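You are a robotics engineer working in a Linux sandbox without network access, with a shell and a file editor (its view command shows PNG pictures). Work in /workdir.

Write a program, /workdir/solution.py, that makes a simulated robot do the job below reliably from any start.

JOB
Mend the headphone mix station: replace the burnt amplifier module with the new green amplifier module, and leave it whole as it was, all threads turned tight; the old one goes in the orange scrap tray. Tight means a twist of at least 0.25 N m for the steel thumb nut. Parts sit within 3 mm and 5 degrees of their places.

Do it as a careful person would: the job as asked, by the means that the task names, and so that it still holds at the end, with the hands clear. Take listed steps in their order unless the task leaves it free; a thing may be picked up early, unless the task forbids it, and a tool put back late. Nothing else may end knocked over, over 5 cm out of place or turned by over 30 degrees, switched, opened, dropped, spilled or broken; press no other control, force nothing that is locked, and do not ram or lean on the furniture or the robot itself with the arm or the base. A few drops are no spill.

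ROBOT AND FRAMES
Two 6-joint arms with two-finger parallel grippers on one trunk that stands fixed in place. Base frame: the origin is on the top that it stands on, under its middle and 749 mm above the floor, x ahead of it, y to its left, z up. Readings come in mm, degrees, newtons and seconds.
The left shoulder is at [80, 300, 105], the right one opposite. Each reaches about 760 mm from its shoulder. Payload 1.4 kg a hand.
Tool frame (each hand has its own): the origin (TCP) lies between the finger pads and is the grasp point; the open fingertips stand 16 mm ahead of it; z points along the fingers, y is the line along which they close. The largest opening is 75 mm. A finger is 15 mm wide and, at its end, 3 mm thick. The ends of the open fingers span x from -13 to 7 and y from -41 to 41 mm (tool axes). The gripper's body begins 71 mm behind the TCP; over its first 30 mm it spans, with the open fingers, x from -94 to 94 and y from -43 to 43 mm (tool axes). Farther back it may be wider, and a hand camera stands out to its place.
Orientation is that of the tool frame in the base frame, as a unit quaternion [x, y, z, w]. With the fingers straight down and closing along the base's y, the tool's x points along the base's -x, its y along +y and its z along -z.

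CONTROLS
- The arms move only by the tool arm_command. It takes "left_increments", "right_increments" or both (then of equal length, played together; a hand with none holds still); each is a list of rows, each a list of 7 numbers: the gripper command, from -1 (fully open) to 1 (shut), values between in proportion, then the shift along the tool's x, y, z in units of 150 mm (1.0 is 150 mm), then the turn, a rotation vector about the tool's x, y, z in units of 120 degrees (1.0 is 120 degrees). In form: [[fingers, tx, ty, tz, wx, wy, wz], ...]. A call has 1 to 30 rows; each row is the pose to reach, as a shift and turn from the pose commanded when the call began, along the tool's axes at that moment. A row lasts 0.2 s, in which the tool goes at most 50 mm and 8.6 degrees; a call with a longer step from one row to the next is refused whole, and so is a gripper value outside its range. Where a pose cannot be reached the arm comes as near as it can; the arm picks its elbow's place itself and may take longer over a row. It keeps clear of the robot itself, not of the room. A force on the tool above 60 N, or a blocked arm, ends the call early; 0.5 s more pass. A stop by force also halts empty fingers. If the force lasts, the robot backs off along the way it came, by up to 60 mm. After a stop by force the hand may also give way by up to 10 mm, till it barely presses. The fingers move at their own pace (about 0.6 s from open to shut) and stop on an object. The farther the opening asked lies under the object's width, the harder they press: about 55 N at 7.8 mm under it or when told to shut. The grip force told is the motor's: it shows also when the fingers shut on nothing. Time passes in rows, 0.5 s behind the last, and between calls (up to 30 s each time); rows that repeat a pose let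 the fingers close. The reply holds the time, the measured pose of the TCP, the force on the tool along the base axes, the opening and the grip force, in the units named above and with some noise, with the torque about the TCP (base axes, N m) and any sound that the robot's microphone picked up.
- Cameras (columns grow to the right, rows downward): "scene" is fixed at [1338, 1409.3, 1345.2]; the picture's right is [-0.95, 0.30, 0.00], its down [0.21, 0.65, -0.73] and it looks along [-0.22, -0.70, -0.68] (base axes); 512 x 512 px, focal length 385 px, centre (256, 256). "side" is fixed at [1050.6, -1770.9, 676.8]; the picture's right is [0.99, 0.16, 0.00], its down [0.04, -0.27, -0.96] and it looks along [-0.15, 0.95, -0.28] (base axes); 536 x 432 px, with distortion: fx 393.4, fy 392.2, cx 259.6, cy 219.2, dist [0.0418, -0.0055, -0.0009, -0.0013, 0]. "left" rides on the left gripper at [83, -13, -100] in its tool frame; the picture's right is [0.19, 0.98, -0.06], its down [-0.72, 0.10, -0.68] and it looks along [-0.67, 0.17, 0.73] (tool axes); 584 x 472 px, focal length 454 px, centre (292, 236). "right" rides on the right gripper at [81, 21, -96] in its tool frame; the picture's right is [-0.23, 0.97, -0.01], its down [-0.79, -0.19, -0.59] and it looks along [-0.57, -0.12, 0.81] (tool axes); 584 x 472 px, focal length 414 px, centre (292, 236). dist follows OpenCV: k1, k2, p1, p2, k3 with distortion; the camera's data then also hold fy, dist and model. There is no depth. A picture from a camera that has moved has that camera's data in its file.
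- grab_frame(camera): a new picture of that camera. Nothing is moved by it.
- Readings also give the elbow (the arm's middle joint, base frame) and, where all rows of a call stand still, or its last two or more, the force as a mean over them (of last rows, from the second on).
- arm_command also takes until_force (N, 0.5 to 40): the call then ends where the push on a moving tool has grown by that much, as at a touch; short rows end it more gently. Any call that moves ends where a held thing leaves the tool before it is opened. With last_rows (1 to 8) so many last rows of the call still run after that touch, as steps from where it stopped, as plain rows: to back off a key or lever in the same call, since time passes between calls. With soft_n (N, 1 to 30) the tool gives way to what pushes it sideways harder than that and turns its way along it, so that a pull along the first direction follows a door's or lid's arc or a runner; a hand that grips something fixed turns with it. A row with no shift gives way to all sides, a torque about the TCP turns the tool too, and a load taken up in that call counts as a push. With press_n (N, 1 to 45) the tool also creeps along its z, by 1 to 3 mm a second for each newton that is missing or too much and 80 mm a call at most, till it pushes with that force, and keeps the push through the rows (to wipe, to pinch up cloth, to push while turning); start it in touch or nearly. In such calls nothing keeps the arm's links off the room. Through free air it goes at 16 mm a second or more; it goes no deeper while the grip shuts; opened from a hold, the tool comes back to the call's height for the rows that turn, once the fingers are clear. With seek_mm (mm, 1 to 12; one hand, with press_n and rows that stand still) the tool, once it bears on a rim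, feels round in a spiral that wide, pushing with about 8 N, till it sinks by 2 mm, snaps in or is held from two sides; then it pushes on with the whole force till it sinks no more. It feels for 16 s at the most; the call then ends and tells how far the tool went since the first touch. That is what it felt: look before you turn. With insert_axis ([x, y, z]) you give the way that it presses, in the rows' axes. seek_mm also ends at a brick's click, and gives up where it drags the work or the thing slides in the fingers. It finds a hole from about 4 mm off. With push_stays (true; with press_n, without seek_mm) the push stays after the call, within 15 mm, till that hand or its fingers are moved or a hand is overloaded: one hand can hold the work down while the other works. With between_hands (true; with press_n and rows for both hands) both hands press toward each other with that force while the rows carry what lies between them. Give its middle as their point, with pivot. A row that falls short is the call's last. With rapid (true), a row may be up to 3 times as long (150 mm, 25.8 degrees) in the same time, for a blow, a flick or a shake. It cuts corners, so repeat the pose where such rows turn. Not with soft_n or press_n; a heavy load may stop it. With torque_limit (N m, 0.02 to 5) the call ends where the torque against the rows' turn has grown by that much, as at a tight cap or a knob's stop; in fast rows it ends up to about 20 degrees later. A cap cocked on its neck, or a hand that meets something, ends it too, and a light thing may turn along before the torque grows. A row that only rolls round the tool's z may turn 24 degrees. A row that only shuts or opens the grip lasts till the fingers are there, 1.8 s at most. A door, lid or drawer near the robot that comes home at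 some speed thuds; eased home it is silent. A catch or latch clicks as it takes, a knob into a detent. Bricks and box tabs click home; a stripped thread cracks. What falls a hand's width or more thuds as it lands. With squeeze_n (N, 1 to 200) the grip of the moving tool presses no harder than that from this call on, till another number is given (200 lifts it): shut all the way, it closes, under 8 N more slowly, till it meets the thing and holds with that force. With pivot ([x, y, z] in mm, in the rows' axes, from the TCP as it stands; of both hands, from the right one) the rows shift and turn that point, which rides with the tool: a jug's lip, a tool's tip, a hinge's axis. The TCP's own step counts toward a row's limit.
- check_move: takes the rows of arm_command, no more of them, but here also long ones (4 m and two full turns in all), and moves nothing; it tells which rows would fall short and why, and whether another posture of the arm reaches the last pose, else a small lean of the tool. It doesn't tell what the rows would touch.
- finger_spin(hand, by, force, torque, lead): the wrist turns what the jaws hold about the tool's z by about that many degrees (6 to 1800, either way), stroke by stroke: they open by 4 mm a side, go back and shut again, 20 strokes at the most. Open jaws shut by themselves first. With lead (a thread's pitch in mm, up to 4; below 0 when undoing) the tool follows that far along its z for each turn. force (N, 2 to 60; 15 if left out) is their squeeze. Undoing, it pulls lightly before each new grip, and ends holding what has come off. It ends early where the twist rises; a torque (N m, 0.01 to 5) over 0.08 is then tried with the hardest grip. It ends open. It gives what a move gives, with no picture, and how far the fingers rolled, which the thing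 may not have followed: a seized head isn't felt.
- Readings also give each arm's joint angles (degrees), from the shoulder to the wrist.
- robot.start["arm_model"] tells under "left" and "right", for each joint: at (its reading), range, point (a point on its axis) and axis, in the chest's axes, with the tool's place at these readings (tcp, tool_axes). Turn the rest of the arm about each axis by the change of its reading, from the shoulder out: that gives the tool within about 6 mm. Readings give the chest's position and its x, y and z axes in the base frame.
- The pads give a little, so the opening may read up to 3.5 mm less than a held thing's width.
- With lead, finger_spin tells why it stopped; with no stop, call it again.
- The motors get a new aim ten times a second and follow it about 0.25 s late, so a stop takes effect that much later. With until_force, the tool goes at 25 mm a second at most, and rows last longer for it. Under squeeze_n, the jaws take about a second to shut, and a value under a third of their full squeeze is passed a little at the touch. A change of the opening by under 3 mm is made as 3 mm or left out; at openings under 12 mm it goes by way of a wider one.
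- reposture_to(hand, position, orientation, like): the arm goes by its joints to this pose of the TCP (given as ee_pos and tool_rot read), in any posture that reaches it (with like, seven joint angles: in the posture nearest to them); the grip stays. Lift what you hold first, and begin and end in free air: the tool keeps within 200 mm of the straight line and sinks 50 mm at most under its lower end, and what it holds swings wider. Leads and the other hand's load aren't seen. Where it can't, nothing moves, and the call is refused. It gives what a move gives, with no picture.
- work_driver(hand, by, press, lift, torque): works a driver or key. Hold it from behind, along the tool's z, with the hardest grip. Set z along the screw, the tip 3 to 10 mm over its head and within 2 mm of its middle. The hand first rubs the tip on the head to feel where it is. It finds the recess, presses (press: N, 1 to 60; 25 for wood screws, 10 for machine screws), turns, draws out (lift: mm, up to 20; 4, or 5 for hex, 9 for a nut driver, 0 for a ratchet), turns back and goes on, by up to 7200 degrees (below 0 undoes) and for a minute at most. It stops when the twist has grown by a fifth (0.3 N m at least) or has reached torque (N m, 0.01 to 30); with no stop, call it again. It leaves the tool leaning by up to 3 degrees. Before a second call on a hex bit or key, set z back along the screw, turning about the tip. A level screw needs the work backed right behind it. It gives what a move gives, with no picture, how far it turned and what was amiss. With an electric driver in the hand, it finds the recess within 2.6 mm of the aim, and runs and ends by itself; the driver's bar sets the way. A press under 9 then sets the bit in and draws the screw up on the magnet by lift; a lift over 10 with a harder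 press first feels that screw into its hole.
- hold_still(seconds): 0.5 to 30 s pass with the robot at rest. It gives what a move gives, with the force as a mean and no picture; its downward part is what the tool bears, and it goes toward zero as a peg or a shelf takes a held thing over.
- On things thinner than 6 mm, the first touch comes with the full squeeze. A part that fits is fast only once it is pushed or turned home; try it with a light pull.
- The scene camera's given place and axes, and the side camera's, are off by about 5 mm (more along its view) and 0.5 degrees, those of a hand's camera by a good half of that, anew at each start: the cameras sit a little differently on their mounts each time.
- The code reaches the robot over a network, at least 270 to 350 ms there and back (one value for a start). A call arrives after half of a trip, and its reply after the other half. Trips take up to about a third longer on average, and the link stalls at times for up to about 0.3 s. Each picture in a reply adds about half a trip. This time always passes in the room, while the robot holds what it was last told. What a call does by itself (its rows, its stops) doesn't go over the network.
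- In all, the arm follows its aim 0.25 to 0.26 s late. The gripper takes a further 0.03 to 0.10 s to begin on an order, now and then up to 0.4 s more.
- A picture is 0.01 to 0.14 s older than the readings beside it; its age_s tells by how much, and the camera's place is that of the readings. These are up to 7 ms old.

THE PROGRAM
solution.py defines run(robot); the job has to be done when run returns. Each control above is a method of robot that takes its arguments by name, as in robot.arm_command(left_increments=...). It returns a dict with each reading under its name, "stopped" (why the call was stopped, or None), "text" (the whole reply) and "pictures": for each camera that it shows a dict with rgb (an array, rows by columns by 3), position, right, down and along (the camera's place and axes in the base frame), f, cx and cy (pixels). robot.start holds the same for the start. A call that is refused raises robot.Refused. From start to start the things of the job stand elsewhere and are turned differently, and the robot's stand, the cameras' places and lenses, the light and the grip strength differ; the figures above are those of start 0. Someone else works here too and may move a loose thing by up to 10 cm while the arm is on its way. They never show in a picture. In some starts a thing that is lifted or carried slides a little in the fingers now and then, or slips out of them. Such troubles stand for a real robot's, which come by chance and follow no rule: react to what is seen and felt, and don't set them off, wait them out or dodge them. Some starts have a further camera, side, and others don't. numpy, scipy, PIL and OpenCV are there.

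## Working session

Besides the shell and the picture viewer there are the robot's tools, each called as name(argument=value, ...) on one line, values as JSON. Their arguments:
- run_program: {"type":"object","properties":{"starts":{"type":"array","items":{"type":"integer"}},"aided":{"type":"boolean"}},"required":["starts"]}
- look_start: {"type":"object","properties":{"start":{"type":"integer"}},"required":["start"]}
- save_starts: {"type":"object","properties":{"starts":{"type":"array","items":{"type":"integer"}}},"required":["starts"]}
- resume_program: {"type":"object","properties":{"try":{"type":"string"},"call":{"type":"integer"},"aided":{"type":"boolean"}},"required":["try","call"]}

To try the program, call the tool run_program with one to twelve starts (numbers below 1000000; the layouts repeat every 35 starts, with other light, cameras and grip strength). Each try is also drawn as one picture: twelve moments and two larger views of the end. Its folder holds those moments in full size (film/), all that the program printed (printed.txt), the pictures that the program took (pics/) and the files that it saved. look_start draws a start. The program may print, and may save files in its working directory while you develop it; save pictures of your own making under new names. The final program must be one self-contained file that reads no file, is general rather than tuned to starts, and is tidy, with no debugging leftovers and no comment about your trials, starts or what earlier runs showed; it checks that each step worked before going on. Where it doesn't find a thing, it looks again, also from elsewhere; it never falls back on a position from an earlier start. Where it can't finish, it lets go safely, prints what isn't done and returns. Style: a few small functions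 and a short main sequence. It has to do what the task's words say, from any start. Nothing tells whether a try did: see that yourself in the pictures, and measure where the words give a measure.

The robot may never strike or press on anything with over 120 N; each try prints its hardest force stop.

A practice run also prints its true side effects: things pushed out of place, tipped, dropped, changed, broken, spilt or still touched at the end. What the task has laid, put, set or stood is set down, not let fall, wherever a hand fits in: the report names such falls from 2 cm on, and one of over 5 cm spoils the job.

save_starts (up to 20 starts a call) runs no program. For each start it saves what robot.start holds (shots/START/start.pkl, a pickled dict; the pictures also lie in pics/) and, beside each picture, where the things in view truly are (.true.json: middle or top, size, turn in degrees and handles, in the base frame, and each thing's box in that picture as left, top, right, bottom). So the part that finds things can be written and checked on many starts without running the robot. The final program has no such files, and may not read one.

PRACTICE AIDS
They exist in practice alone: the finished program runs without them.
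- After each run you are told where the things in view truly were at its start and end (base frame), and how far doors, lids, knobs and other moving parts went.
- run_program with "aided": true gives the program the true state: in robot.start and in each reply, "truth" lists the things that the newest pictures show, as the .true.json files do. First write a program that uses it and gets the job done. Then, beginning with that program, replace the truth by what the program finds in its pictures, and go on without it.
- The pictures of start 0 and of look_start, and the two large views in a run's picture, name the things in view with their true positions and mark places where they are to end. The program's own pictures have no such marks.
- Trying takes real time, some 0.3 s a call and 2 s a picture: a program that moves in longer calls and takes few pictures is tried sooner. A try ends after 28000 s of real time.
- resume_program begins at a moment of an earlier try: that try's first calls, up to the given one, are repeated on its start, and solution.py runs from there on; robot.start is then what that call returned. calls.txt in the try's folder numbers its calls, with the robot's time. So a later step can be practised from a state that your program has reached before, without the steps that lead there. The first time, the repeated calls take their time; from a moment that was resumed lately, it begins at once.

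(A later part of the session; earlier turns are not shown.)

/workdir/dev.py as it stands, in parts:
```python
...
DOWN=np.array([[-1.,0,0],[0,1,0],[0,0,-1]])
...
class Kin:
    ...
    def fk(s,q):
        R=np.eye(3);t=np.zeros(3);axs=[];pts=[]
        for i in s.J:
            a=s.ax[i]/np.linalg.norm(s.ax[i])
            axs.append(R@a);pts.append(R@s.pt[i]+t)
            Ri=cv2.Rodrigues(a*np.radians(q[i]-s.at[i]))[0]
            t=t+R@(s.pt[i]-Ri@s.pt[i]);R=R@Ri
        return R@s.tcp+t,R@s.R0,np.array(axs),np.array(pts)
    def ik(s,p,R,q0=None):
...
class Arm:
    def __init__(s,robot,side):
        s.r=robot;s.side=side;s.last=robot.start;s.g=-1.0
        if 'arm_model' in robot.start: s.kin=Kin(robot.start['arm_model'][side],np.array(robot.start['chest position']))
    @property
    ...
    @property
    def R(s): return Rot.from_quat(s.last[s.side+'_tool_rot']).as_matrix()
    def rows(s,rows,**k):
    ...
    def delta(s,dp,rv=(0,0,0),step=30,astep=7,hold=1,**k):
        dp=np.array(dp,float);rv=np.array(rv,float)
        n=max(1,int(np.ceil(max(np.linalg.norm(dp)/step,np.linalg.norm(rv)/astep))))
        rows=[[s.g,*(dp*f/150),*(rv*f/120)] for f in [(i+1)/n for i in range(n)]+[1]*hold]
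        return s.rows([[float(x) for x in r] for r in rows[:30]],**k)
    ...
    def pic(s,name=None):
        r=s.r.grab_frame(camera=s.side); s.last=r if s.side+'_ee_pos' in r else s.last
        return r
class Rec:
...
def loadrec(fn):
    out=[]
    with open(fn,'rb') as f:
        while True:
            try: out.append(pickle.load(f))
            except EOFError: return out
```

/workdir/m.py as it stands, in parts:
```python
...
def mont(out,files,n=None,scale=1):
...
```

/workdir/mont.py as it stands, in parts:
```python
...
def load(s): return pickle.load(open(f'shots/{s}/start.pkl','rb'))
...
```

```bash
cd /workdir; cat > vis.py <<'E'
import numpy as np, cv2
from scipy.spatial.transform import Rotation as Rot
def pose(R=np.eye(3),p=(0,0,0)):
    T=np.eye(4);T[:3,:3]=R;T[:3,3]=p;return T
def inv(T): return pose(T[:3,:3].T,-T[:3,:3].T@T[:3,3])
def app(T,P): return np.asarray(P,float)@T[:3,:3].T+T[:3,3]
def exp6(x): return pose(cv2.Rodrigues(np.radians(np.asarray(x[3:6],float)))[0],x[:3])
def log6(T): return np.r_[T[:3,3],np.degrees(Rot.from_matrix(T[:3,:3]).as_rotvec())]
def readpose(r,side): return pose(Rot.from_quat(r[side+'_tool_rot']).as_matrix(),r[side+'_ee_pos'])
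def campose(p):
    u,_,vt=np.linalg.svd(np.array([p['right'],p['down'],p['along']]).T);return pose(u@vt,p['position'])
MIX=np.array([[.333,.333,.333],[1,-1,0],[.5,.5,-1]],np.float32)*np.array([[1],[1.2],[1.0]],np.float32)
def feature(rgb): return np.log(np.asarray(rgb,np.float32)+20)@MIX.T
class Shot:
    def __init__(s,pic):
        s.rgb=pic['rgb'];s.f=pic['f'];s.c=np.array([pic['cx']-.5,pic['cy']-.5]);s.cam=campose(pic)
        s.feat=cv2.GaussianBlur(feature(s.rgb),(0,0),0.7);s.h,s.w=s.rgb.shape[:2]
        s.mask=np.zeros((s.h,s.w),np.uint8)
    def px(s,Q): return Q[...,:2]/np.maximum(Q[...,2:],1)*s.f+s.c
    def free(s,uv,m=3):
        ok=(uv[:,0]>m)&(uv[:,0]<s.w-1-m)&(uv[:,1]>m)&(uv[:,1]<s.h-1-m)
        i=np.where(ok[:,None],uv,0).round().astype(int)
        return ok&(s.mask[i[:,1],i[:,0]]==0)
def sample(img,uv):
    uv=uv.astype(np.float32)
    return cv2.remap(img,uv[...,0],uv[...,1],cv2.INTER_LINEAR,borderMode=cv2.BORDER_REPLICATE)
# edges: rows of [point(3), outward direction across the edge(3), tangent(3), contrast(3)]
def contrast(inside,outside):
    d=feature(outside)-feature(inside);return d/np.linalg.norm(d)
ANY=np.zeros(3)
def line(a,b,out,w=ANY,step=3,n=None):
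    a,b=np.array(a,float),np.array(b,float);L=np.linalg.norm(b-a);n=n or max(2,int(round(L/step)))
    t=(np.arange(n)+.5)/n
    return np.c_[a+t[:,None]*(b-a),np.tile(np.r_[out,(b-a)/L,w],(n,1))]
def circle(c,r,w=ANY,n=24,sign=1):
    a=(np.arange(n)+.5)*2*np.pi/n;o=np.c_[np.cos(a),np.sin(a),0*a]
    return np.c_[c+r*o,sign*o,-o[:,1],o[:,0],0*a,np.tile(w,(n,1))]
def rect(c,sx,sy,w=ANY,step=3,n=None):
    c=np.array(c,float);k=[np.array([i*sx/2,j*sy/2,0])+c for i,j in((-1,-1),(1,-1),(1,1),(-1,1))]
    return np.vstack([line(k[i],k[(i+1)%4],o,w,step,n and n[i%2]) for i,o in enumerate(([0,-1,0],[1,0,0],[0,1,0],[-1,0,0]))])
def flanks(eye,c,r0,z0,r1,z1,w=ANY,n=4):
    d=eye[:2]-c[:2];D=np.linalg.norm(d);k=(r1-r0)/(z1-z0)
    h=np.arccos(np.clip((r0+k*(eye[2]-z0))/D,-1,1));out=[]
    for a in np.arctan2(d[1],d[0])+np.array([h,-h]):
        o=np.array([np.cos(a),np.sin(a),0]);out.append(line([*(c[:2]+r0*o[:2]),z0],[*(c[:2]+r1*o[:2]),z1],o,w,n=n))
    return np.vstack(out)
def hidden(eye,P,cyls=(),boxes=()):
    D=eye-P;hid=np.zeros(len(P),bool);D=np.where(np.abs(D)<1e-9,1e-9,D)
    for x,y,r,z0,z1 in cyls:
        q=P[:,:2]-(x,y);a=(D[:,:2]**2).sum(1);b=(q*D[:,:2]).sum(1);disc=b*b-a*((q*q).sum(1)-r*r);s=np.sqrt(np.maximum(disc,0))
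        ta,tb=(z0-P[:,2])/D[:,2],(z1-P[:,2])/D[:,2]
        lo=np.maximum((-b-s)/a,np.minimum(ta,tb));hi=np.minimum((-b+s)/a,np.maximum(ta,tb))
        hid|=(disc>0)&(hi>np.maximum(lo,0)+1e-3)
    for a,b in boxes:
        ta,tb=(np.array(a)-P)/D,(np.array(b)-P)/D
        hid|=np.maximum(ta,tb).min(1)>np.maximum(np.minimum(ta,tb).max(1),0)+1e-3
    return hid
def project(shot,T,E):
    Q=app(T,E[:,:3]);uv=shot.px(Q)
    t=shot.px(Q+.1*E[:,6:9]@T[:3,:3].T)-uv;o=shot.px(Q+.1*E[:,3:6]@T[:3,:3].T)-uv
    n=np.c_[t[:,1],-t[:,0]]/(np.linalg.norm(t,axis=1,keepdims=True)+1e-12)
    n*=np.where((n*o).sum(1)<0,-1,1)[:,None]
    return Q,uv,n
def measure(shot,uv,n,W,L):
    k=np.arange(-L-1,L+2,1.0);t=np.c_[-n[:,1],n[:,0]]
    base=uv[:,None]+k[None,:,None]*n[:,None]
    prof=sum(sample(shot.feat,base+j*t[:,None]) for j in(-1,0,1))/3
    g=prof[:,2:]-prof[:,:-2]
    mag=np.linalg.norm(g,axis=2)
    r=np.where(W.any(1)[:,None],np.einsum('nkc,nc->nk',g,W),mag)
    r=np.where(r>0.45*mag,r,0)
    peak=np.zeros_like(r);peak[:,1:-1]=np.where((r[:,1:-1]>=r[:,:-2])&(r[:,1:-1]>r[:,2:]),r[:,1:-1],0)
    kk=k[1:-1]
    i=np.argmax(np.minimum(peak,0.25+0.2*peak)*np.exp(-.5*(kk/(0.7*L))**2),1).clip(1,len(kk)-2);j=np.arange(len(r))
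    a,b,c=r[j,i-1],r[j,i],r[j,i+1]
    return kk[i]+np.clip(.5*(a-c)/np.minimum(a-2*b+c,-1e-6),-.5,.5),peak[j,i]
def fit(shot,model,T,sigma,ranges=(10,6,4,3,3),T0=None):
    T0=T if T0 is None else T0;info=np.diag(1/np.array(sigma,float)**2);q=0;E=None
    for L in ranges:
        E=model(inv(T)[:3,3]);Q,uv,n=project(shot,T,E);ok=shot.free(uv)&(Q[:,2]>20)
        if ok.sum()<6: return T,0,0,None
        E,uv,n=E[ok],uv[ok],n[ok];d,s=measure(shot,uv,n,E[:,9:12],L);target=(uv*n).sum(1)+d
        for c in (L,L/2,L/3):
            Q=app(T,E[:,:3]);r=target-(shot.px(Q)*n).sum(1)
            g=np.c_[n,-(n*Q[:,:2]).sum(1)/Q[:,2]]*shot.f/Q[:,2:]@T[:3,:3]
            J=np.c_[g,np.cross(E[:,:3],g)*np.pi/180]
            w=np.clip((s-.03)/.12,0,1)*np.clip(1-(r/(1.3*c))**2,0,1)**2
            H=J.T@(J*w[:,None])+info
            T=T@exp6(np.linalg.solve(H,J.T@(w*r)-info@log6(inv(T0)@T)))
    good=(np.abs(r)<1)&(s>.05)
    return T,good.mean(),good.sum(),H
def shifts(shot,model,T,reach,k=3):
    if not hasattr(shot,'grad'):
        f=cv2.GaussianBlur(cv2.resize(shot.feat,None,fx=1/k,fy=1/k,interpolation=cv2.INTER_AREA),(0,0),.6)
        m=cv2.resize(shot.mask,f.shape[1::-1],interpolation=cv2.INTER_NEAREST)==0
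        shot.grad=np.stack([cv2.Sobel(f,-1,1,0,ksize=1),cv2.Sobel(f,-1,0,1,ksize=1)],2)*m[...,None,None]
    G=shot.grad;n_=int(reach/k);Gp=np.pad(G,((2*n_,2*n_),(2*n_,2*n_),(0,0),(0,0)))
    E=model(inv(T)[:3,3]);Q,uv,n=project(shot,T,E);S=np.zeros((2*n_+1,2*n_+1),np.float32)
    ij=((uv+.5)/k-.5).round().astype(int)
    for (u,v),nn,w,z in zip(ij,n.astype(np.float32),E[:,9:12].astype(np.float32),Q[:,2]):
        if z<20 or u<-n_ or v<-n_ or u>=G.shape[1]+n_ or v>=G.shape[0]+n_: continue
        P=Gp[v+n_:v+3*n_+1,u+n_:u+3*n_+1];g=P[:,:,0]*nn[0]+P[:,:,1]*nn[1];x=P[:,:,0]*nn[1]-P[:,:,1]*nn[0]
        r=g@w if w.any() else np.linalg.norm(g,axis=2)
        S+=np.maximum(r,0)**2/((g*g).sum(2)+2*(x*x).sum(2)+.02)
    v,u=np.unravel_index(S.argmax(),S.shape);du,dv=(u-n_)*k,(v-n_)*k
    return exp6([0,0,0,-np.degrees(dv/shot.f),np.degrees(du/shot.f),0])@T,S.max()
def draw(shot,T,E,img=None,col=(0,255,255),s=2):
    img=cv2.resize(shot.rgb[...,::-1],None,fx=s,fy=s,interpolation=cv2.INTER_CUBIC) if img is None else img
    Q,uv,n=project(shot,T,E);ok=shot.free(uv)&(Q[:,2]>20)
    for p in uv[ok]: cv2.circle(img,tuple(((p+.5)*s-.5).round().astype(int)),1,col,-1)
    return img
E
cat > fing.py <<'E'
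from vis import *
from dev import loadrec
import pickle,os
from scipy.optimize import least_squares
DARK=contrast((60,55,60),(130,150,120))
FP=dict(xf=2,xb=-9.5,tip=15.2,y0=2.6,ky=7.7,kz=-10.7,y2=25,z2=-48,x2=-35,yi=0.5,kx=2,x3=2)
def fingers(P,w):
    def model(eye):
        E=[]
        for s in(-1,1):
            pt=lambda x,y,z:np.array([x,s*(w/2+y),z])
            a,b,c=pt(P['xf'],P['y0'],P['tip']),pt(P['kx'],P['ky'],P['kz']),pt(P['x3'],P['y2'],P['z2'])
            E.append(line(a+(b-a)*.08,b+(a-b)*.1,[0,s,0],ANY,n=12));E.append(line(b+(c-b)*.08,c+(b-c)*.2,[0,s,0],ANY,n=14))
            E.append(line(pt(P['xf'],.8,P['tip']+.3),pt(P['xf'],2,P['tip']+.3),[0,0,1],n=2))
            if s*eye[1]<w/2-4:
                a,b=pt(P['xb'],0,P['tip']),pt(P['x2'],P['yi'],-30)
                E.append(line(a+(b-a)*.1,b,[0,-s,0],n=16))
                f=pt(P['xf'],0,P['tip']);E.append(line(f+(a-f)*.15,a+(f-a)*.2,[0,-s,0],n=5))
        return np.vstack(E)
    return model
if __name__=='__main__':
    obs=[]
    for s in sorted(int(x) for x in os.listdir('shots')):
        if not os.path.exists(f'shots/{s}/start.pkl'): continue
        d=pickle.load(open(f'shots/{s}/start.pkl','rb'))
        if d['left_ee_pos'][0]<350: continue
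        for h in('left','right'):
            sh=Shot(d['pictures'][h]);T=inv(sh.cam)@readpose(d,h);obs.append([[(sh,75)],T,T])
    rec=loadrec('runs/005_start1/rec.pkl');L=[]
    for i in range(len(rec)-10,len(rec),2):
        sh=Shot(rec[i+1][2]['pictures']['right']);L.append((sh,rec[i][2]['right_width']))
    T=inv(sh.cam)@readpose(rec[i][2],'right');obs.append([L[:4],T,T])
    sig=[2,2,2,.2,.2,.2]
    P=dict(FP);keys=list(P)
    for o in obs:
        sh,w=o[0][0];T,_=shifts(sh,fingers(P,w),o[1],24);T=pose(o[1][:3,:3],T[:3,3])
        o[1],q,n,H=fit(sh,fingers(P,w),T,sig,(8,5,3),o[2])
    for it,L in enumerate((6,5,4,3,3,3)):
        n=len(keys)+6*len(obs);H=np.eye(n)*1e-4;b=np.zeros(n);qs=[]
        for k,(shs,T,T0) in enumerate(obs):
            sl=np.r_[np.arange(len(keys)),len(keys)+6*k+np.arange(6)]
            for sh,w in shs:
                eye=inv(T)[:3,3];E=fingers(P,w)(eye);Q,uv,nn=project(sh,T,E);d,s=measure(sh,uv,nn,E[:,9:],L)
                J=[((sh.px(app(T,fingers({**P,a:P[a]+.01},w)(eye)[:,:3]))-uv)*nn).sum(1)/.01 for a in keys]
                J+=[((sh.px(app(T@exp6(.01*np.eye(6)[a]),E[:,:3]))-uv)*nn).sum(1)/.01 for a in range(6)]
                J=np.array(J).T;wt=sh.free(uv)*np.clip((s-.03)/.12,0,1)*np.clip(1-(d/(.6*L))**2,0,1)**2*4
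                H[np.ix_(sl,sl)]+=J.T@(J*wt[:,None]);b[sl]+=J.T@(wt*d);qs.append((np.abs(d)<1)[sh.free(uv)].mean())
            e=log6(inv(T0)@T);s6=sl[-6:];H[s6,s6]+=1/np.square(sig);b[s6]-=e/np.square(sig)
        x=np.linalg.solve(H,b)
        for i,a in enumerate(keys):P[a]+=x[i]
        for k,o in enumerate(obs):o[1]=o[1]@exp6(x[len(keys)+6*k:][:6])
        print({a:round(float(v),2) for a,v in P.items()},np.mean(qs))
    e=np.array([log6(inv(o[2])@o[1]) for o in obs]);print(e.mean(0).round(2),e.std(0).round(2));print(e[-1],np.round(qs,2))
    from m import mont
    mont('v/a.png',[draw(o[0][-1][0],o[1],fingers(P,o[0][-1][1])(inv(o[1])[:3,3])) for o in (obs[0],obs[3],obs[10],obs[-1])],2,.8)
E
python3 fing.py
```

```text
{'xf': 6.21, 'xb': -6.69, 'tip': 14.84, 'y0': 2.94, 'ky': 7.61, 'kz': -11.78, 'y2': 28.77, 'z2': -60.06, 'x2': -31.74, 'yi': 0.12, 'kx': 6.38, 'x3': 6.36} 0.522402473849892
{'xf': 6.33, 'xb': -7.02, 'tip': 14.69, 'y0': 2.92, 'ky': 7.5, 'kz': -12.3, 'y2': 29.93, 'z2': -65.19, 'x2': -33.77, 'yi': 0.3, 'kx': 6.69, 'x3': 6.91} 0.7524529897950365
{'xf': 6.39, 'xb': -7.03, 'tip': 14.59, 'y0': 2.92, 'ky': 7.48, 'kz': -12.43, 'y2': 30.55, 'z2': -67.55, 'x2': -36.34, 'yi': 0.64, 'kx': 6.76, 'x3': 7.13} 0.8072827964060075
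{'xf': 6.42, 'xb': -6.98, 'tip': 14.48, 'y0': 2.92, 'ky': 7.51, 'kz': -12.45, 'y2': 29.61, 'z2': -65.58, 'x2': -38.6, 'yi': 0.96, 'kx': 6.73, 'x3': 7.18} 0.8202382650462078
{'xf': 6.44, 'xb': -6.82, 'tip': 14.4, 'y0': 2.93, 'ky': 7.52, 'kz': -12.51, 'y2': 29.2, 'z2': -64.91, 'x2': -41.6, 'yi': 1.38, 'kx': 6.73, 'x3': 7.28} 0.8393066579740807
{'xf': 6.45, 'xb': -6.7, 'tip': 14.34, 'y0': 2.94, 'ky': 7.53, 'kz': -12.55, 'y2': 28.57, 'z2': -63.5, 'x2': -43.84, 'yi': 1.71, 'kx': 6.73, 'x3': 7.28} 0.9009614852415447
[ 0.    0.13  0.    0.07 -0.    0.02] [2.64 1.77 2.62 0.21 0.24 0.15]
[-4.84696693  3.9853242   1.16159063  0.32120155  0.37172445  0.14556855] [0.81 0.9  0.97 0.96 0.91 0.96 0.91 0.97 0.92 0.97 0.9  0.81 0.88 0.95
 0.96 0.94 0.89 0.89 0.96 0.91 0.95 0.98 0.83 0.92 0.89 0.98 0.94 0.92
 0.94 0.92 0.88 0.94 0.92 0.95 0.83 0.94 0.94 0.86 0.85 0.95 0.93 0.97
 0.87 0.96 0.93 0.92 0.94 0.87 0.93 0.93 0.94 0.93 0.77 0.94 0.85 0.78
 0.91 0.9  0.64 0.95 0.9  0.94 0.89 0.61 0.61 0.83 0.85 0.91 0.94 0.97
 0.95 0.95]
```

View /workdir/v/a.png

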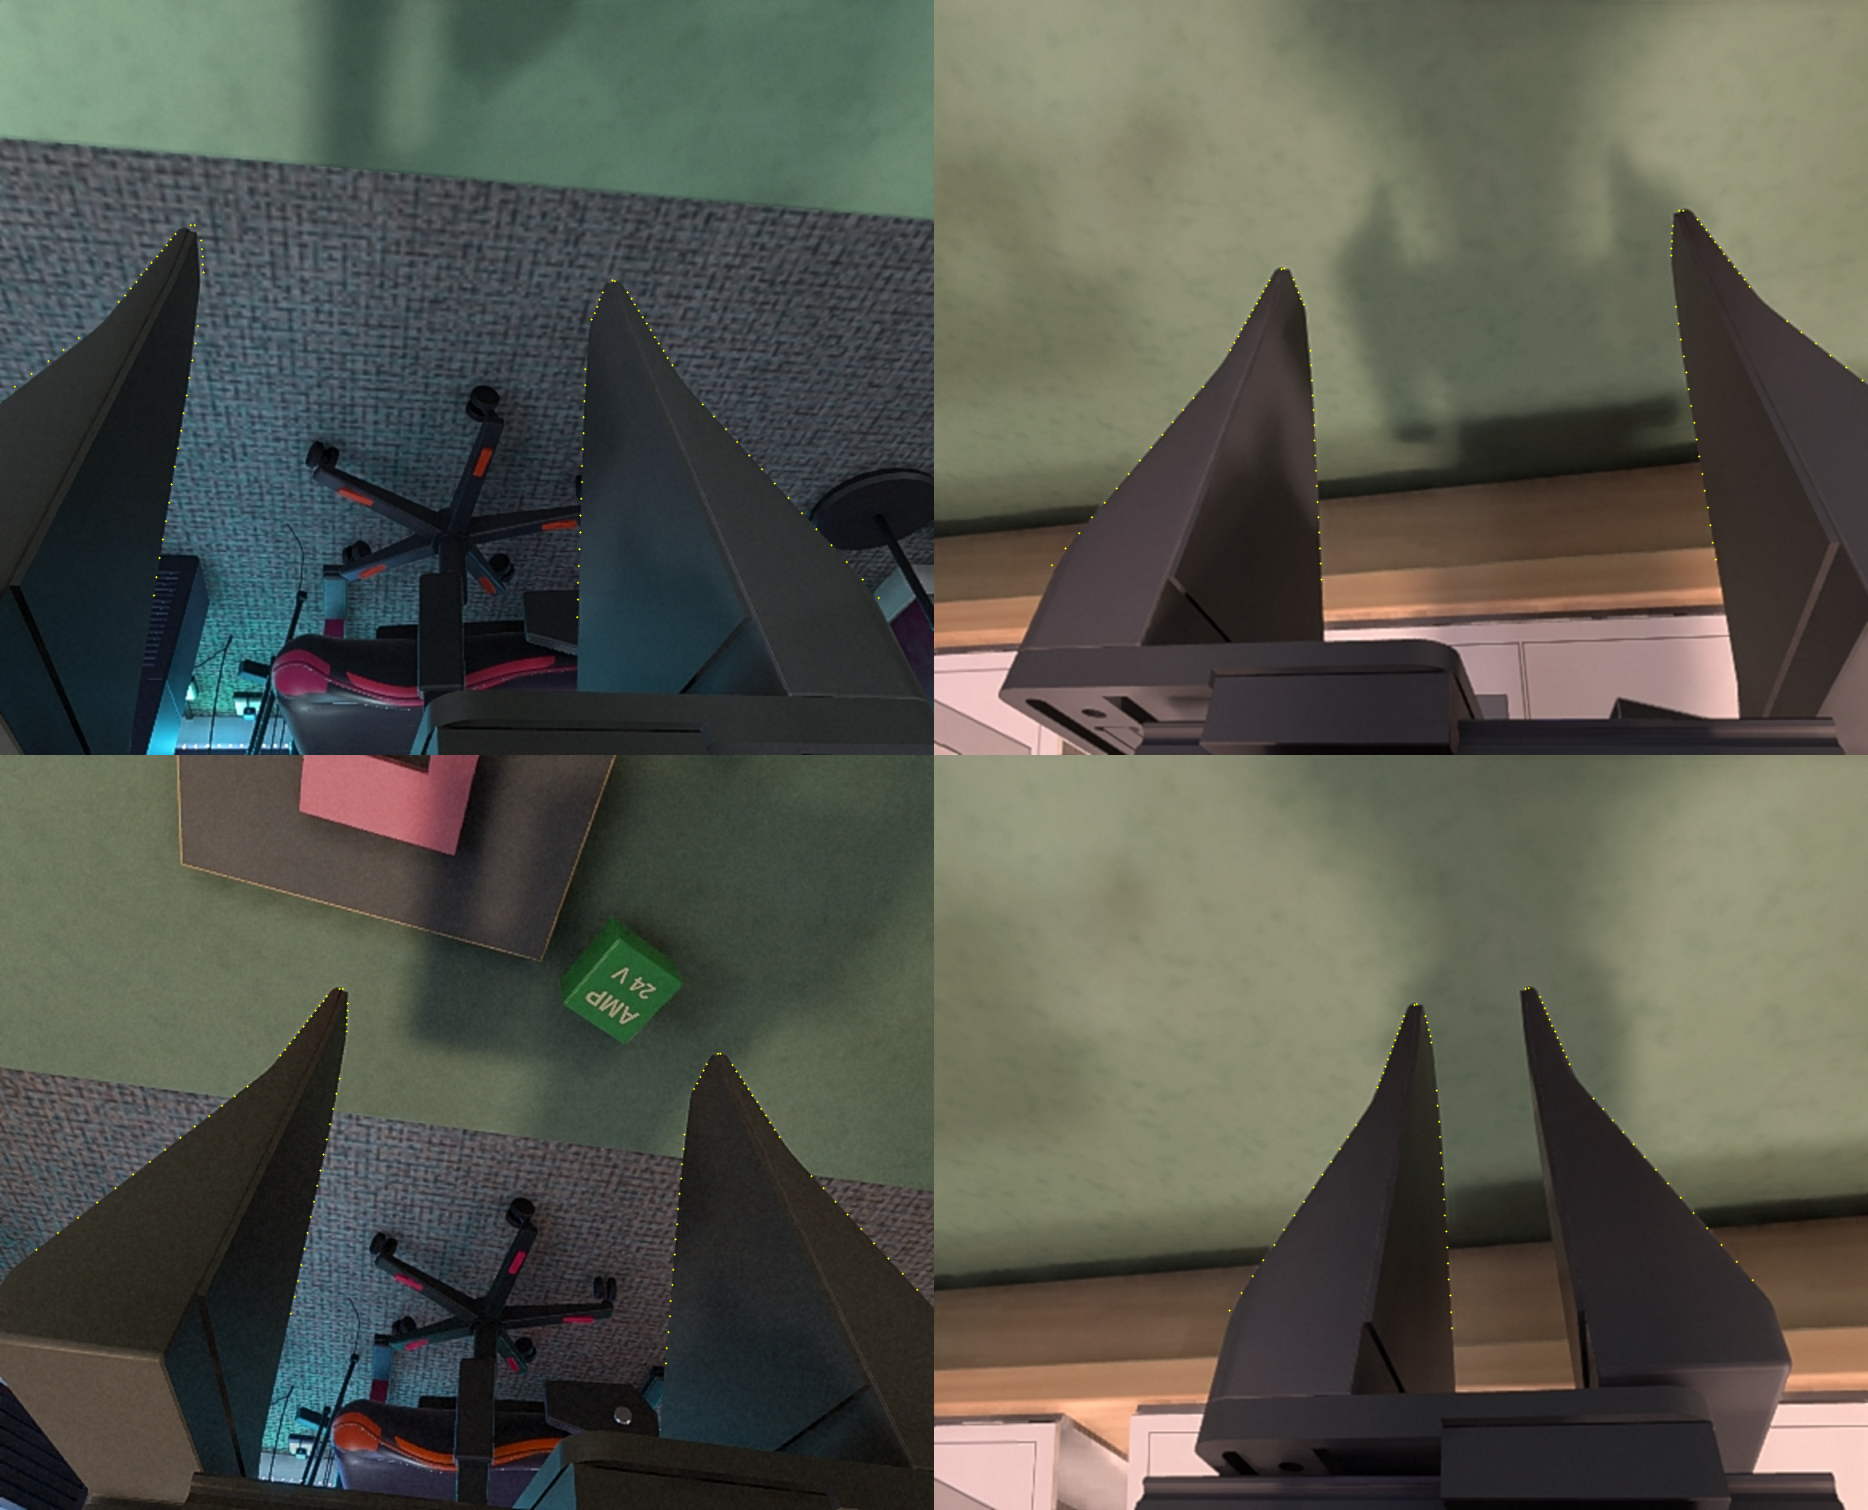

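```bash
cd /workdir; cat > geo.py <<'E'
from vis import *
from dev import loadrec
import fing
FP={'xf': 6.6, 'xb': -6.7, 'tip': 14.4, 'y0': 2.94, 'ky': 7.53, 'kz': -12.55, 'y2': 25.0, 'z2': -55.3, 'x2': -40, 'yi': 1.1, 'kx': 6.73, 'x3': 7.2}
def fmask(shot,T,w,grow=4):
    m=np.zeros((shot.h,shot.w),np.uint8)
    for s in(-1,1):
        secs=[(15.5,-7,3),(-12.5,-26,7.6),(-56,-50,26),(-90,-50,27)]
        for a,b in zip(secs,secs[1:]):
            P=[(x,s*(w/2+y),z) for z,xb,t in(a,b) for x in(7,xb) for y in(0,t)]
            cv2.fillConvexPoly(m,cv2.convexHull(shot.px(app(T,P)).round().astype(np.int32)),1)
    P=[(x,y,z) for x in(7,-60) for y in(-70,70) for z in(-62,-100)]
    cv2.fillConvexPoly(m,cv2.convexHull(shot.px(app(T,P)).round().astype(np.int32)),1)
    shot.mask=cv2.dilate(m,np.ones((2*grow+1,)*2,np.uint8))
GREY=(150,140,145)
COL=[(200,30,40),(235,185,30),(30,140,60),(25,70,170),(235,225,225)]
SP=dict(pitch=42,ky=-32,ro=16,ri=13,dy=21,dr=1.5,my=30,mx=50,mw=26,fx=44,fy=20,mz=20,nx=86,ny=34,nr=12,nz=15,nh=3,kr=9.3,kz=22,kr0=10)
def station(P):
    def model(eye):
        E=[rect((0,0,0),220,130,n=(40,24))]
        cy=[]
        for k,c in enumerate(COL):
            o=np.array([(k-2)*P['pitch'],P['ky'],0])
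            E+=[circle(o,P['ro'],contrast(c,GREY),32),circle(o,P['ri'],contrast(GREY,c),20),circle(o+[0,P['dy'],0],P['dr'],contrast((30,30,30),GREY),6)]
            E+=[flanks(eye,o,P['kr0'],6,P['kr'],19)]
            t=circle(o+[0,0,P['kz']],P['kr'],ANY,24);E.append(t[(t[:,3:6]@(EYE0-o)<0)&(t[:,4]<.9)])
            cy+=[(o[0],o[1],9.0,0,21),(o[0],o[1],11.5,0,4)]
        E+=[rect((0,P['my'],P['mz']),P['fx'],P['fy'],contrast((240,200,140),(60,50,50)),n=(14,7)),rect((0,P['my'],0),P['mx'],P['mw'],contrast((30,30,30),GREY),n=(14,7))]
        for s in(-1,1):
            o=np.array([s*P['nx'],P['ny'],P['nz']])
            t=circle(o,P['nr'],ANY,24);E+=[t[t[:,3:6]@(EYE0-o)<0],circle(o,P['nh'],contrast((10,10,10),(70,65,70)),8)]
            cy+=[(o[0],o[1],11.5,6,14)]
        E=np.vstack(E)
        E0=E if FIX[0] is None else FIX[0]
        if FIX[0] is None or True:
            hid=hidden(eye,E0[:,:3]+E0[:,3:6]*.6,cy,[((-P['mx']/2+.1,P['my']-P['mw']/2+.1,0),(P['mx']/2-.1,P['my']+P['mw']/2-.1,P['mz']-.5))])
        return E,~hid
    return model
FIX=[None];EYE0=np.zeros(3)
def vis_model(P):
    def m(eye):
        EYE0[:]=eye;E,v=station(P)(eye);return E[v]
    return m
def bundle(obs,full,P,ranges,keys=None):
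    "obs: list of [shot,T]; full(P)(eye)->E,visible"
    keys=keys or list(P)
    for L in ranges:
        n=len(keys)+6*len(obs);H=np.eye(n)*1e-2;b=np.zeros(n);qs=[]
        for k,(sh,T) in enumerate(obs):
            sl=np.r_[np.arange(len(keys)),len(keys)+6*k+np.arange(6)]
            eye=inv(T)[:3,3];EYE0[:]=eye;E,v=full(P)(eye);Q,uv,nn=project(sh,T,E);v=v&sh.free(uv);d,s=measure(sh,uv,nn,E[:,9:],L)
            J=[]
            for a in keys:
                E2=full({**P,a:P[a]+1e-4})(eye)[0]
                J.append(((sh.px(app(T,E2[:,:3]))-uv)*nn).sum(1)/1e-4 if len(E2)==len(E) else np.zeros(len(E)))
            J+=[((sh.px(app(T@exp6(.01*np.eye(6)[a]),E[:,:3]))-uv)*nn).sum(1)/.01 for a in range(6)]
            J=np.array(J).T;wt=v*np.clip((s-.03)/.12,0,1)*np.clip(1-(d/(.6*L))**2,0,1)**2
            H[np.ix_(sl,sl)]+=J.T@(J*wt[:,None]);b[sl]+=J.T@(wt*d);qs.append((np.abs(d)<1)[v].mean())
        x=np.linalg.solve(H,b)
        for i,a in enumerate(keys):P[a]+=x[i]
        for k,o in enumerate(obs):o[1]=o[1]@exp6(x[len(keys)+6*k:][:6])
    print({a:round(float(v),2) for a,v in P.items()},np.mean(qs));return qs
def handeye(rec,side,idx):
    "tool in camera"
    T0=None
    for i in idx:
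        sh=Shot(rec[i][2]['pictures'][side]);r=rec[i-1][2];w=r[side+'_width']
        if T0 is None:
            T0=inv(sh.cam)@readpose(r,side);T,_=shifts(sh,fing.fingers(FP,w),T0,30);T=pose(T0[:3,:3],T[:3,3])
        T,q,n,H=fit(sh,fing.fingers(FP,w),T,[3,3,3,.05,.05,.05],(10,8,5,3,3),T0);print(log6(inv(T0)@T).round(2),q)
    return T
if __name__=='__main__':
    from m import mont
    import pickle
    rec=loadrec('runs/005_start1/rec.pkl')
    TC=handeye(rec,'right',range(len(rec)-9,len(rec)-2,2))
    S=pose(Rot.from_euler('z',-93,degrees=True).as_matrix(),(301,-195,35));obs=[];rd=[]
    for i in range(3,39,2):
        sh=Shot(rec[i][2]['pictures']['right']);r=rec[i-1][2];fmask(sh,TC,75)
        T=TC@inv(readpose(r,'right'))@S;best=None
        for rot in(-4,-2,0,2,4):
          for dz in(-8,0,8):
            T1,sc=shifts(sh,vis_model(SP),exp6([0,0,dz,0,0,rot])@T,75)
            if best is None or sc>best[0]:best=sc,T1
        T,q,n,H=fit(sh,vis_model(SP),best[1],[10,10,10,5,5,5],(12,8,6,4));obs.append([sh,T]);rd.append(r);print(i,round(best[0]),round(q,2),n)
    P=dict(SP)
    print(np.round(bundle(obs,station,P,(10,8,8,6,6,5,4,3,3)),2))
    pickle.dump((TC,rd,[o[1] for o in obs]),open('v/o.pkl','wb'))
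    mont('v/a.png',[draw(o[0],o[1],vis_model(P)(inv(o[1])[:3,3]))[:600] for o in obs[0:18:3]],2,.8)
E
time python3 geo.py
```

```text
[-4.98  3.85  1.23  0.03  0.01 -0.02] 0.945054945054945
[-4.81  3.91  0.9   0.04  0.   -0.02] 0.9690721649484536
[-4.68  3.96  0.66  0.03 -0.   -0.01] 0.9489795918367347
[-4.92  3.96  0.9   0.03 -0.   -0.  ] 0.987012987012987
3 255 0.37 166
5 276 0.46 215
7 177 0.53 171
9 143 0.4 104
11 172 0.36 116
13 112 0.52 97
15 199 0.41 150
17 132 0.35 97
19 169 0.23 84
21 232 0.4 171
23 121 0.53 121
25 91 0.51 93
27 128 0.45 119
29 121 0.48 123
31 130 0.47 121
33 167 0.38 120
35 217 0.52 203
37 192 0.34 129
{'pitch': 42.15, 'ky': -32.2, 'ro': 16.83, 'ri': 14.12, 'dy': 21.56, 'dr': 1.7, 'my': 27.96, 'mx': 59.14, 'mw': 25.6, 'fx': 52.64, 'fy': 18.72, 'mz': 20.13, 'nx': 86.19, 'ny': 34.04, 'nr': 12.24, 'nz': 14.88, 'nh': 2.86, 'kr': 10.45, 'kz': 22.2, 'kr0': 10.7} 0.8386544686904894
[0.83 0.84 0.84 0.85 0.84 0.92 0.77 0.79 0.81 0.81 0.86 0.8  0.83 0.84
 0.82 0.81 0.91 0.92]
real	0m45.218s
user	0m42.775s
sys	0m0.150s
```

View /workdir/v/a.png

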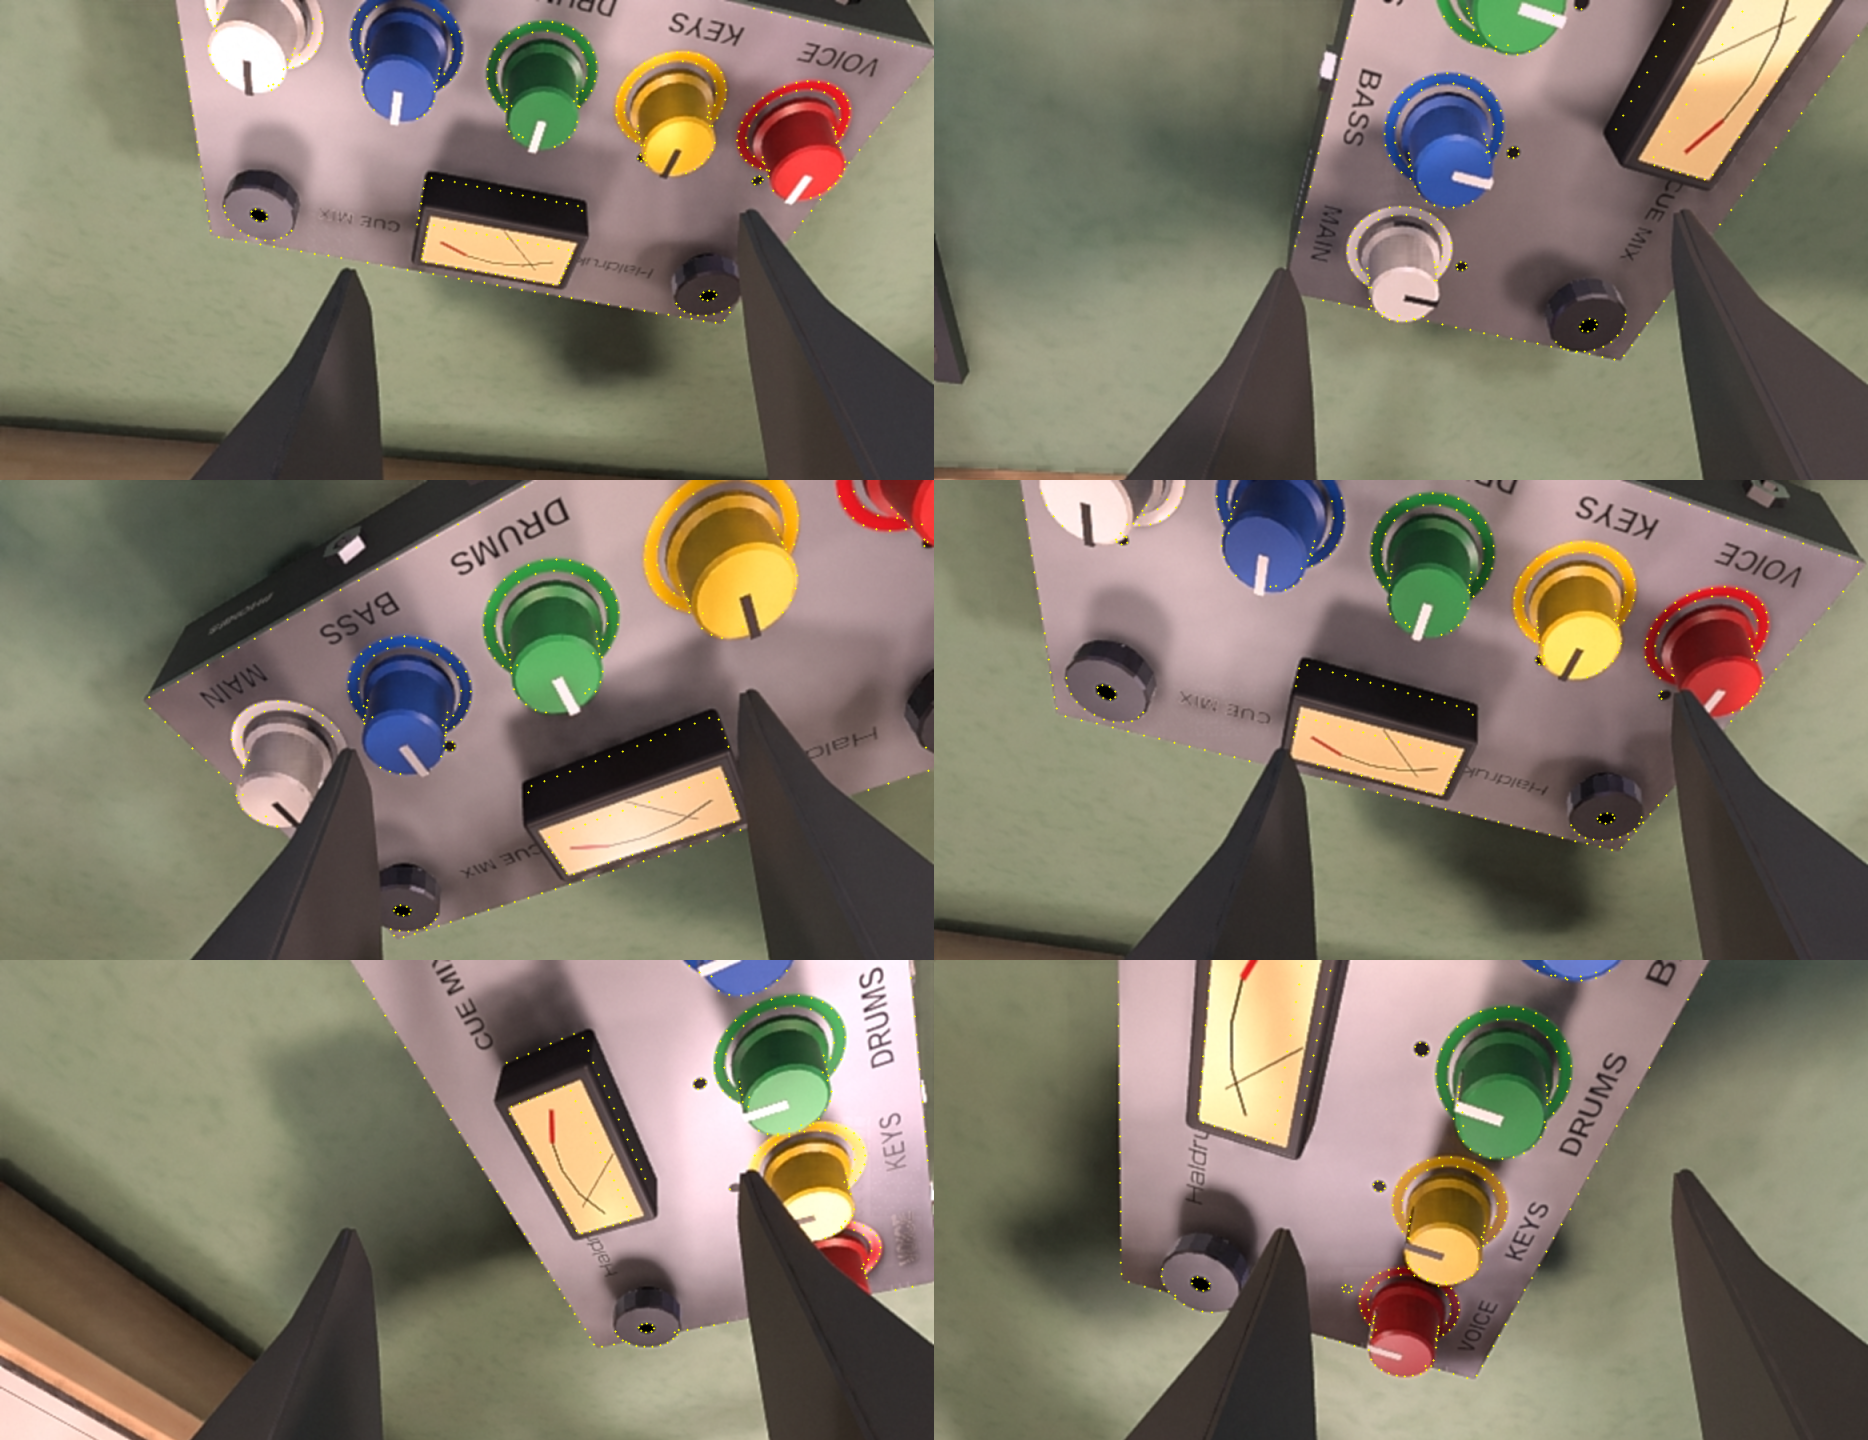

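```bash
cd /workdir; cat > err.py <<'E'
from geo import *
from dev import *
import pickle
from scipy.optimize import least_squares
np.set_printoptions(suppress=True,linewidth=200,precision=2)
TC,rd,Ts=pickle.load(open('v/o.pkl','rb'))
rec=loadrec('runs/005_start1/rec.pkl');d=rec[0][2]
k=Kin(d['arm_model']['right'],np.array(d['chest position']))
S=pose(Rot.from_euler('z',-93,degrees=True).as_matrix(),(301,-195,35))
prev=np.array(d['right_joint angles'])
for r,T in zip(rd,Ts):
    A=S@inv(T)@TC;B=readpose(r,'right');q=np.array(r['right_joint angles'])
    p,R,_,_=k.fk(q)
    qt,e,m=k.ik(A[:3,3],A[:3,:3],q);qr,e,m=k.ik(B[:3,3],B[:3,:3],q)
    print(A[:3,3]-B[:3,3],np.degrees(Rot.from_matrix(A[:3,:3]@B[:3,:3].T).as_rotvec()),'| fk',p-B[:3,3],'| dq',(qt-qr)[k.J],np.sign(q-prev)[k.J],q[k.J].round());prev=q
E
python3 err.py
```

```text
[ 0.24 -1.09 -0.7 ] [-1.26 -1.07  1.19] | fk [ 0.01 -0.08  0.18] | dq [ 1.03 -0.4   0.46 -0.41  1.57 -0.41] [ 1. -1.  1. -1.  1.  1.] [ 28. -12. 108.  75.  91.   8.]
[ 0.06 -0.95 -1.1 ] [-1.15 -1.1   1.27] | fk [-0.11 -0.37  0.1 ] | dq [ 1.18 -0.46  0.59 -0.47  1.53 -0.35] [ 1. -1. -1.  1.  1.  1.] [ 31. -16. 103.  83.  92.  11.]
[ 0.22  0.24 -0.26] [-1.32 -1.26  1.56] | fk [-0.18 -0.18 -0.04] | dq [ 1.36 -0.44  0.43 -0.54  1.72 -0.33] [-1.  1. -1.  1. -1. -1.] [26. -2. 91. 87. 91.  6.]
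[-1.11 -1.45 -1.89] [-1.51 -0.81  1.44] | fk [-0.11 -0.29  0.02] | dq [ 0.89 -0.6   0.58 -0.58  1.51 -0.75] [-1. -1.  1. -1. -1.  1.] [  6. -17. 119.  71.  87.  71.]
[-1.34 -0.99 -1.66] [-1.77 -1.12  1.17] | fk [-0.36 -0.04 -0.32] | dq [ 1.11 -0.58  0.58 -0.48  2.   -0.39] [ 1.  1. -1. -1.  1.  1.] [ 18.  -7. 109.  69.  88.  84.]
[-1.09 -0.01 -0.77] [-1.46 -0.68  1.31] | fk [-0.2  -0.03  0.07] | dq [ 0.89 -0.55  0.48 -0.51  1.42 -0.63] [-1.  1. -1.  1. -1. -1.] [  3.  -2. 104.  70.  88.  68.]
[ 0.26 -1.51 -1.61] [-1.35 -1.05  1.15] | fk [ 0.22  0.15 -0.04] | dq [ 0.85 -0.41  0.5  -0.63  1.6  -0.41] [ 1. -1.  1. -1.  1. -1.] [ 19.  -5. 115.  67.  89.  40.]
[-0.74 -0.01 -0.95] [-1.34 -1.08  1.5 ] | fk [ 0.27 -0.18  0.35] | dq [ 1.06 -0.53  0.59 -0.64  1.56 -0.62] [-1.  1. -1. -1.  1. -1.] [ 18.   3. 108.  62.  89.  38.]
[-0.13 -1.41 -2.05] [-1.49 -1.14  1.23] | fk [-0.41 -0.28 -0.43] | dq [ 0.89 -0.4   0.66 -0.7   1.77 -0.54] [ 1. -1. -1.  1.  1.  1.] [ 24.   1. 108.  65.  90.  43.]
[ 0.67 -0.76 -0.94] [-1.21 -1.14  1.09] | fk [ 0.23 -0.34  0.25] | dq [ 0.95 -0.3   0.47 -0.54  1.61 -0.29] [ 1. -1. -1.  1.  1. -1.] [ 30.  -4. 107.  72.  91.   6.]
[-0.27  0.74 -0.19] [-1.19 -1.06  1.69] | fk [-0.2  -0.02 -0.18] | dq [ 1.16 -0.34  0.41 -0.46  1.51 -0.64] [-1.  1. -1. -1.  0. -1.] [28.  8. 99. 70. 91.  2.]
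[ 0.88  0.58 -0.32] [-1.27 -0.94  1.57] | fk [ 0.08 -0.16  0.07] | dq [ 1.07 -0.2   0.29 -0.52  1.48 -0.63] [-1. -1.  1.  1. -1. -1.] [ 21.   4. 101.  70.  90.  -4.]
[ 0.63 -0.55  0.27] [-1.17 -0.72  1.21] | fk [0.3  0.02 0.27] | dq [ 0.73 -0.28  0.38 -0.32  1.27 -0.67] [ 1. -1.  1.  1. -1. -1.] [ 22.  -4. 105.  71.  89. -48.]
[0.29 1.57 0.35] [-0.95 -0.7   1.55] | fk [ 0.05 -0.08 -0.4 ] | dq [ 1.02 -0.3   0.37 -0.38  1.1  -0.6 ] [-1.  1. -1.  1.  1. -1.] [ 21.   3. 100.  74.  89. -50.]
[ 0.98 -0.22  0.89] [-0.88 -0.67  1.33] | fk [0.5 0.1 0.5] | dq [ 0.62 -0.26  0.19 -0.22  1.05 -0.72] [ 1.  1.  1. -1.  1.  1.] [ 21.   5. 104.  70.  90. -49.]
[ 0.73 -0.51 -0.12] [-1.23 -0.86  1.24] | fk [ 0.08 -0.41  0.24] | dq [ 0.85 -0.03  0.33 -0.19  1.48 -0.44] [ 1. -1.  1. -1.  1. -1.] [ 39.  -8. 116.  70.  91. -75.]
[0.2  1.95 0.57] [-1.14 -0.49  1.46] | fk [-0.15 -0.32 -0.11] | dq [ 1.03  0.07  0.04 -0.01  1.22 -0.47] [-1.  1. -1.  1.  1. -1.] [ 28.   2. 102.  74.  91. -88.]
[0.57 0.12 0.36] [-1.39 -0.48  1.36] | fk [0.12 0.31 0.19] | dq [ 0.82  0.15  0.04  0.1   1.4  -0.63] [ 1. -1.  1. -1. -1.  1.] [ 30.  -2. 107.  72.  90. -85.]
```

```bash
cd /workdir; cat > solution.py <<'E'
import sys,os; sys.path.insert(0,'/workdir')
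from dev import *
np.set_printoptions(suppress=True,linewidth=200,precision=2)
def run(robot):
    robot=Rec(robot)
    a=Arm(robot,'right')
    r=robot.reposture_to(hand='right',position=[350,-350,90],orientation=[0,1,0,0]); print(r['text']); a.last=r
    def sh(t):
        r=a.last;print(t,r['t'],a.p,np.degrees(Rot.from_matrix(a.R@DOWN.T).as_rotvec()),r['right_joint angles'],r['right_contact_force'],r['right_torque'])
    for s in (1,3,10): a.last=robot.hold_still(seconds=s); sh('hold')
    for ax in range(3):
        for sg in (1,-1):
            for i in range(7):
                a.delta(np.eye(3)[ax]*sg*1.5,hold=0); sh('xyz'[ax]+str(sg))
    for ax in range(3):
        for sg in (1,-1):
            for i in range(5):
                a.delta([0,0,0],np.eye(3)[ax]*sg*.7,hold=0); sh('r'+'xyz'[ax]+str(sg))
    print(robot.check_move(right_increments=[[-1,0,0,-1.5,0,0,0]]))
    a.g=1; a.delta([0,0,0],hold=3)
    r=a.delta([0,0,120],until_force=5); print(r['text']); sh('touch')
    a.last=robot.hold_still(seconds=1); sh('hold')
    for i in range(5):
        a.delta([0,0,1.5],hold=2); sh('push')
    for i in range(10):
        a.delta([0,0,-2],hold=2); sh('up')
E
```

```text
(no output)
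```

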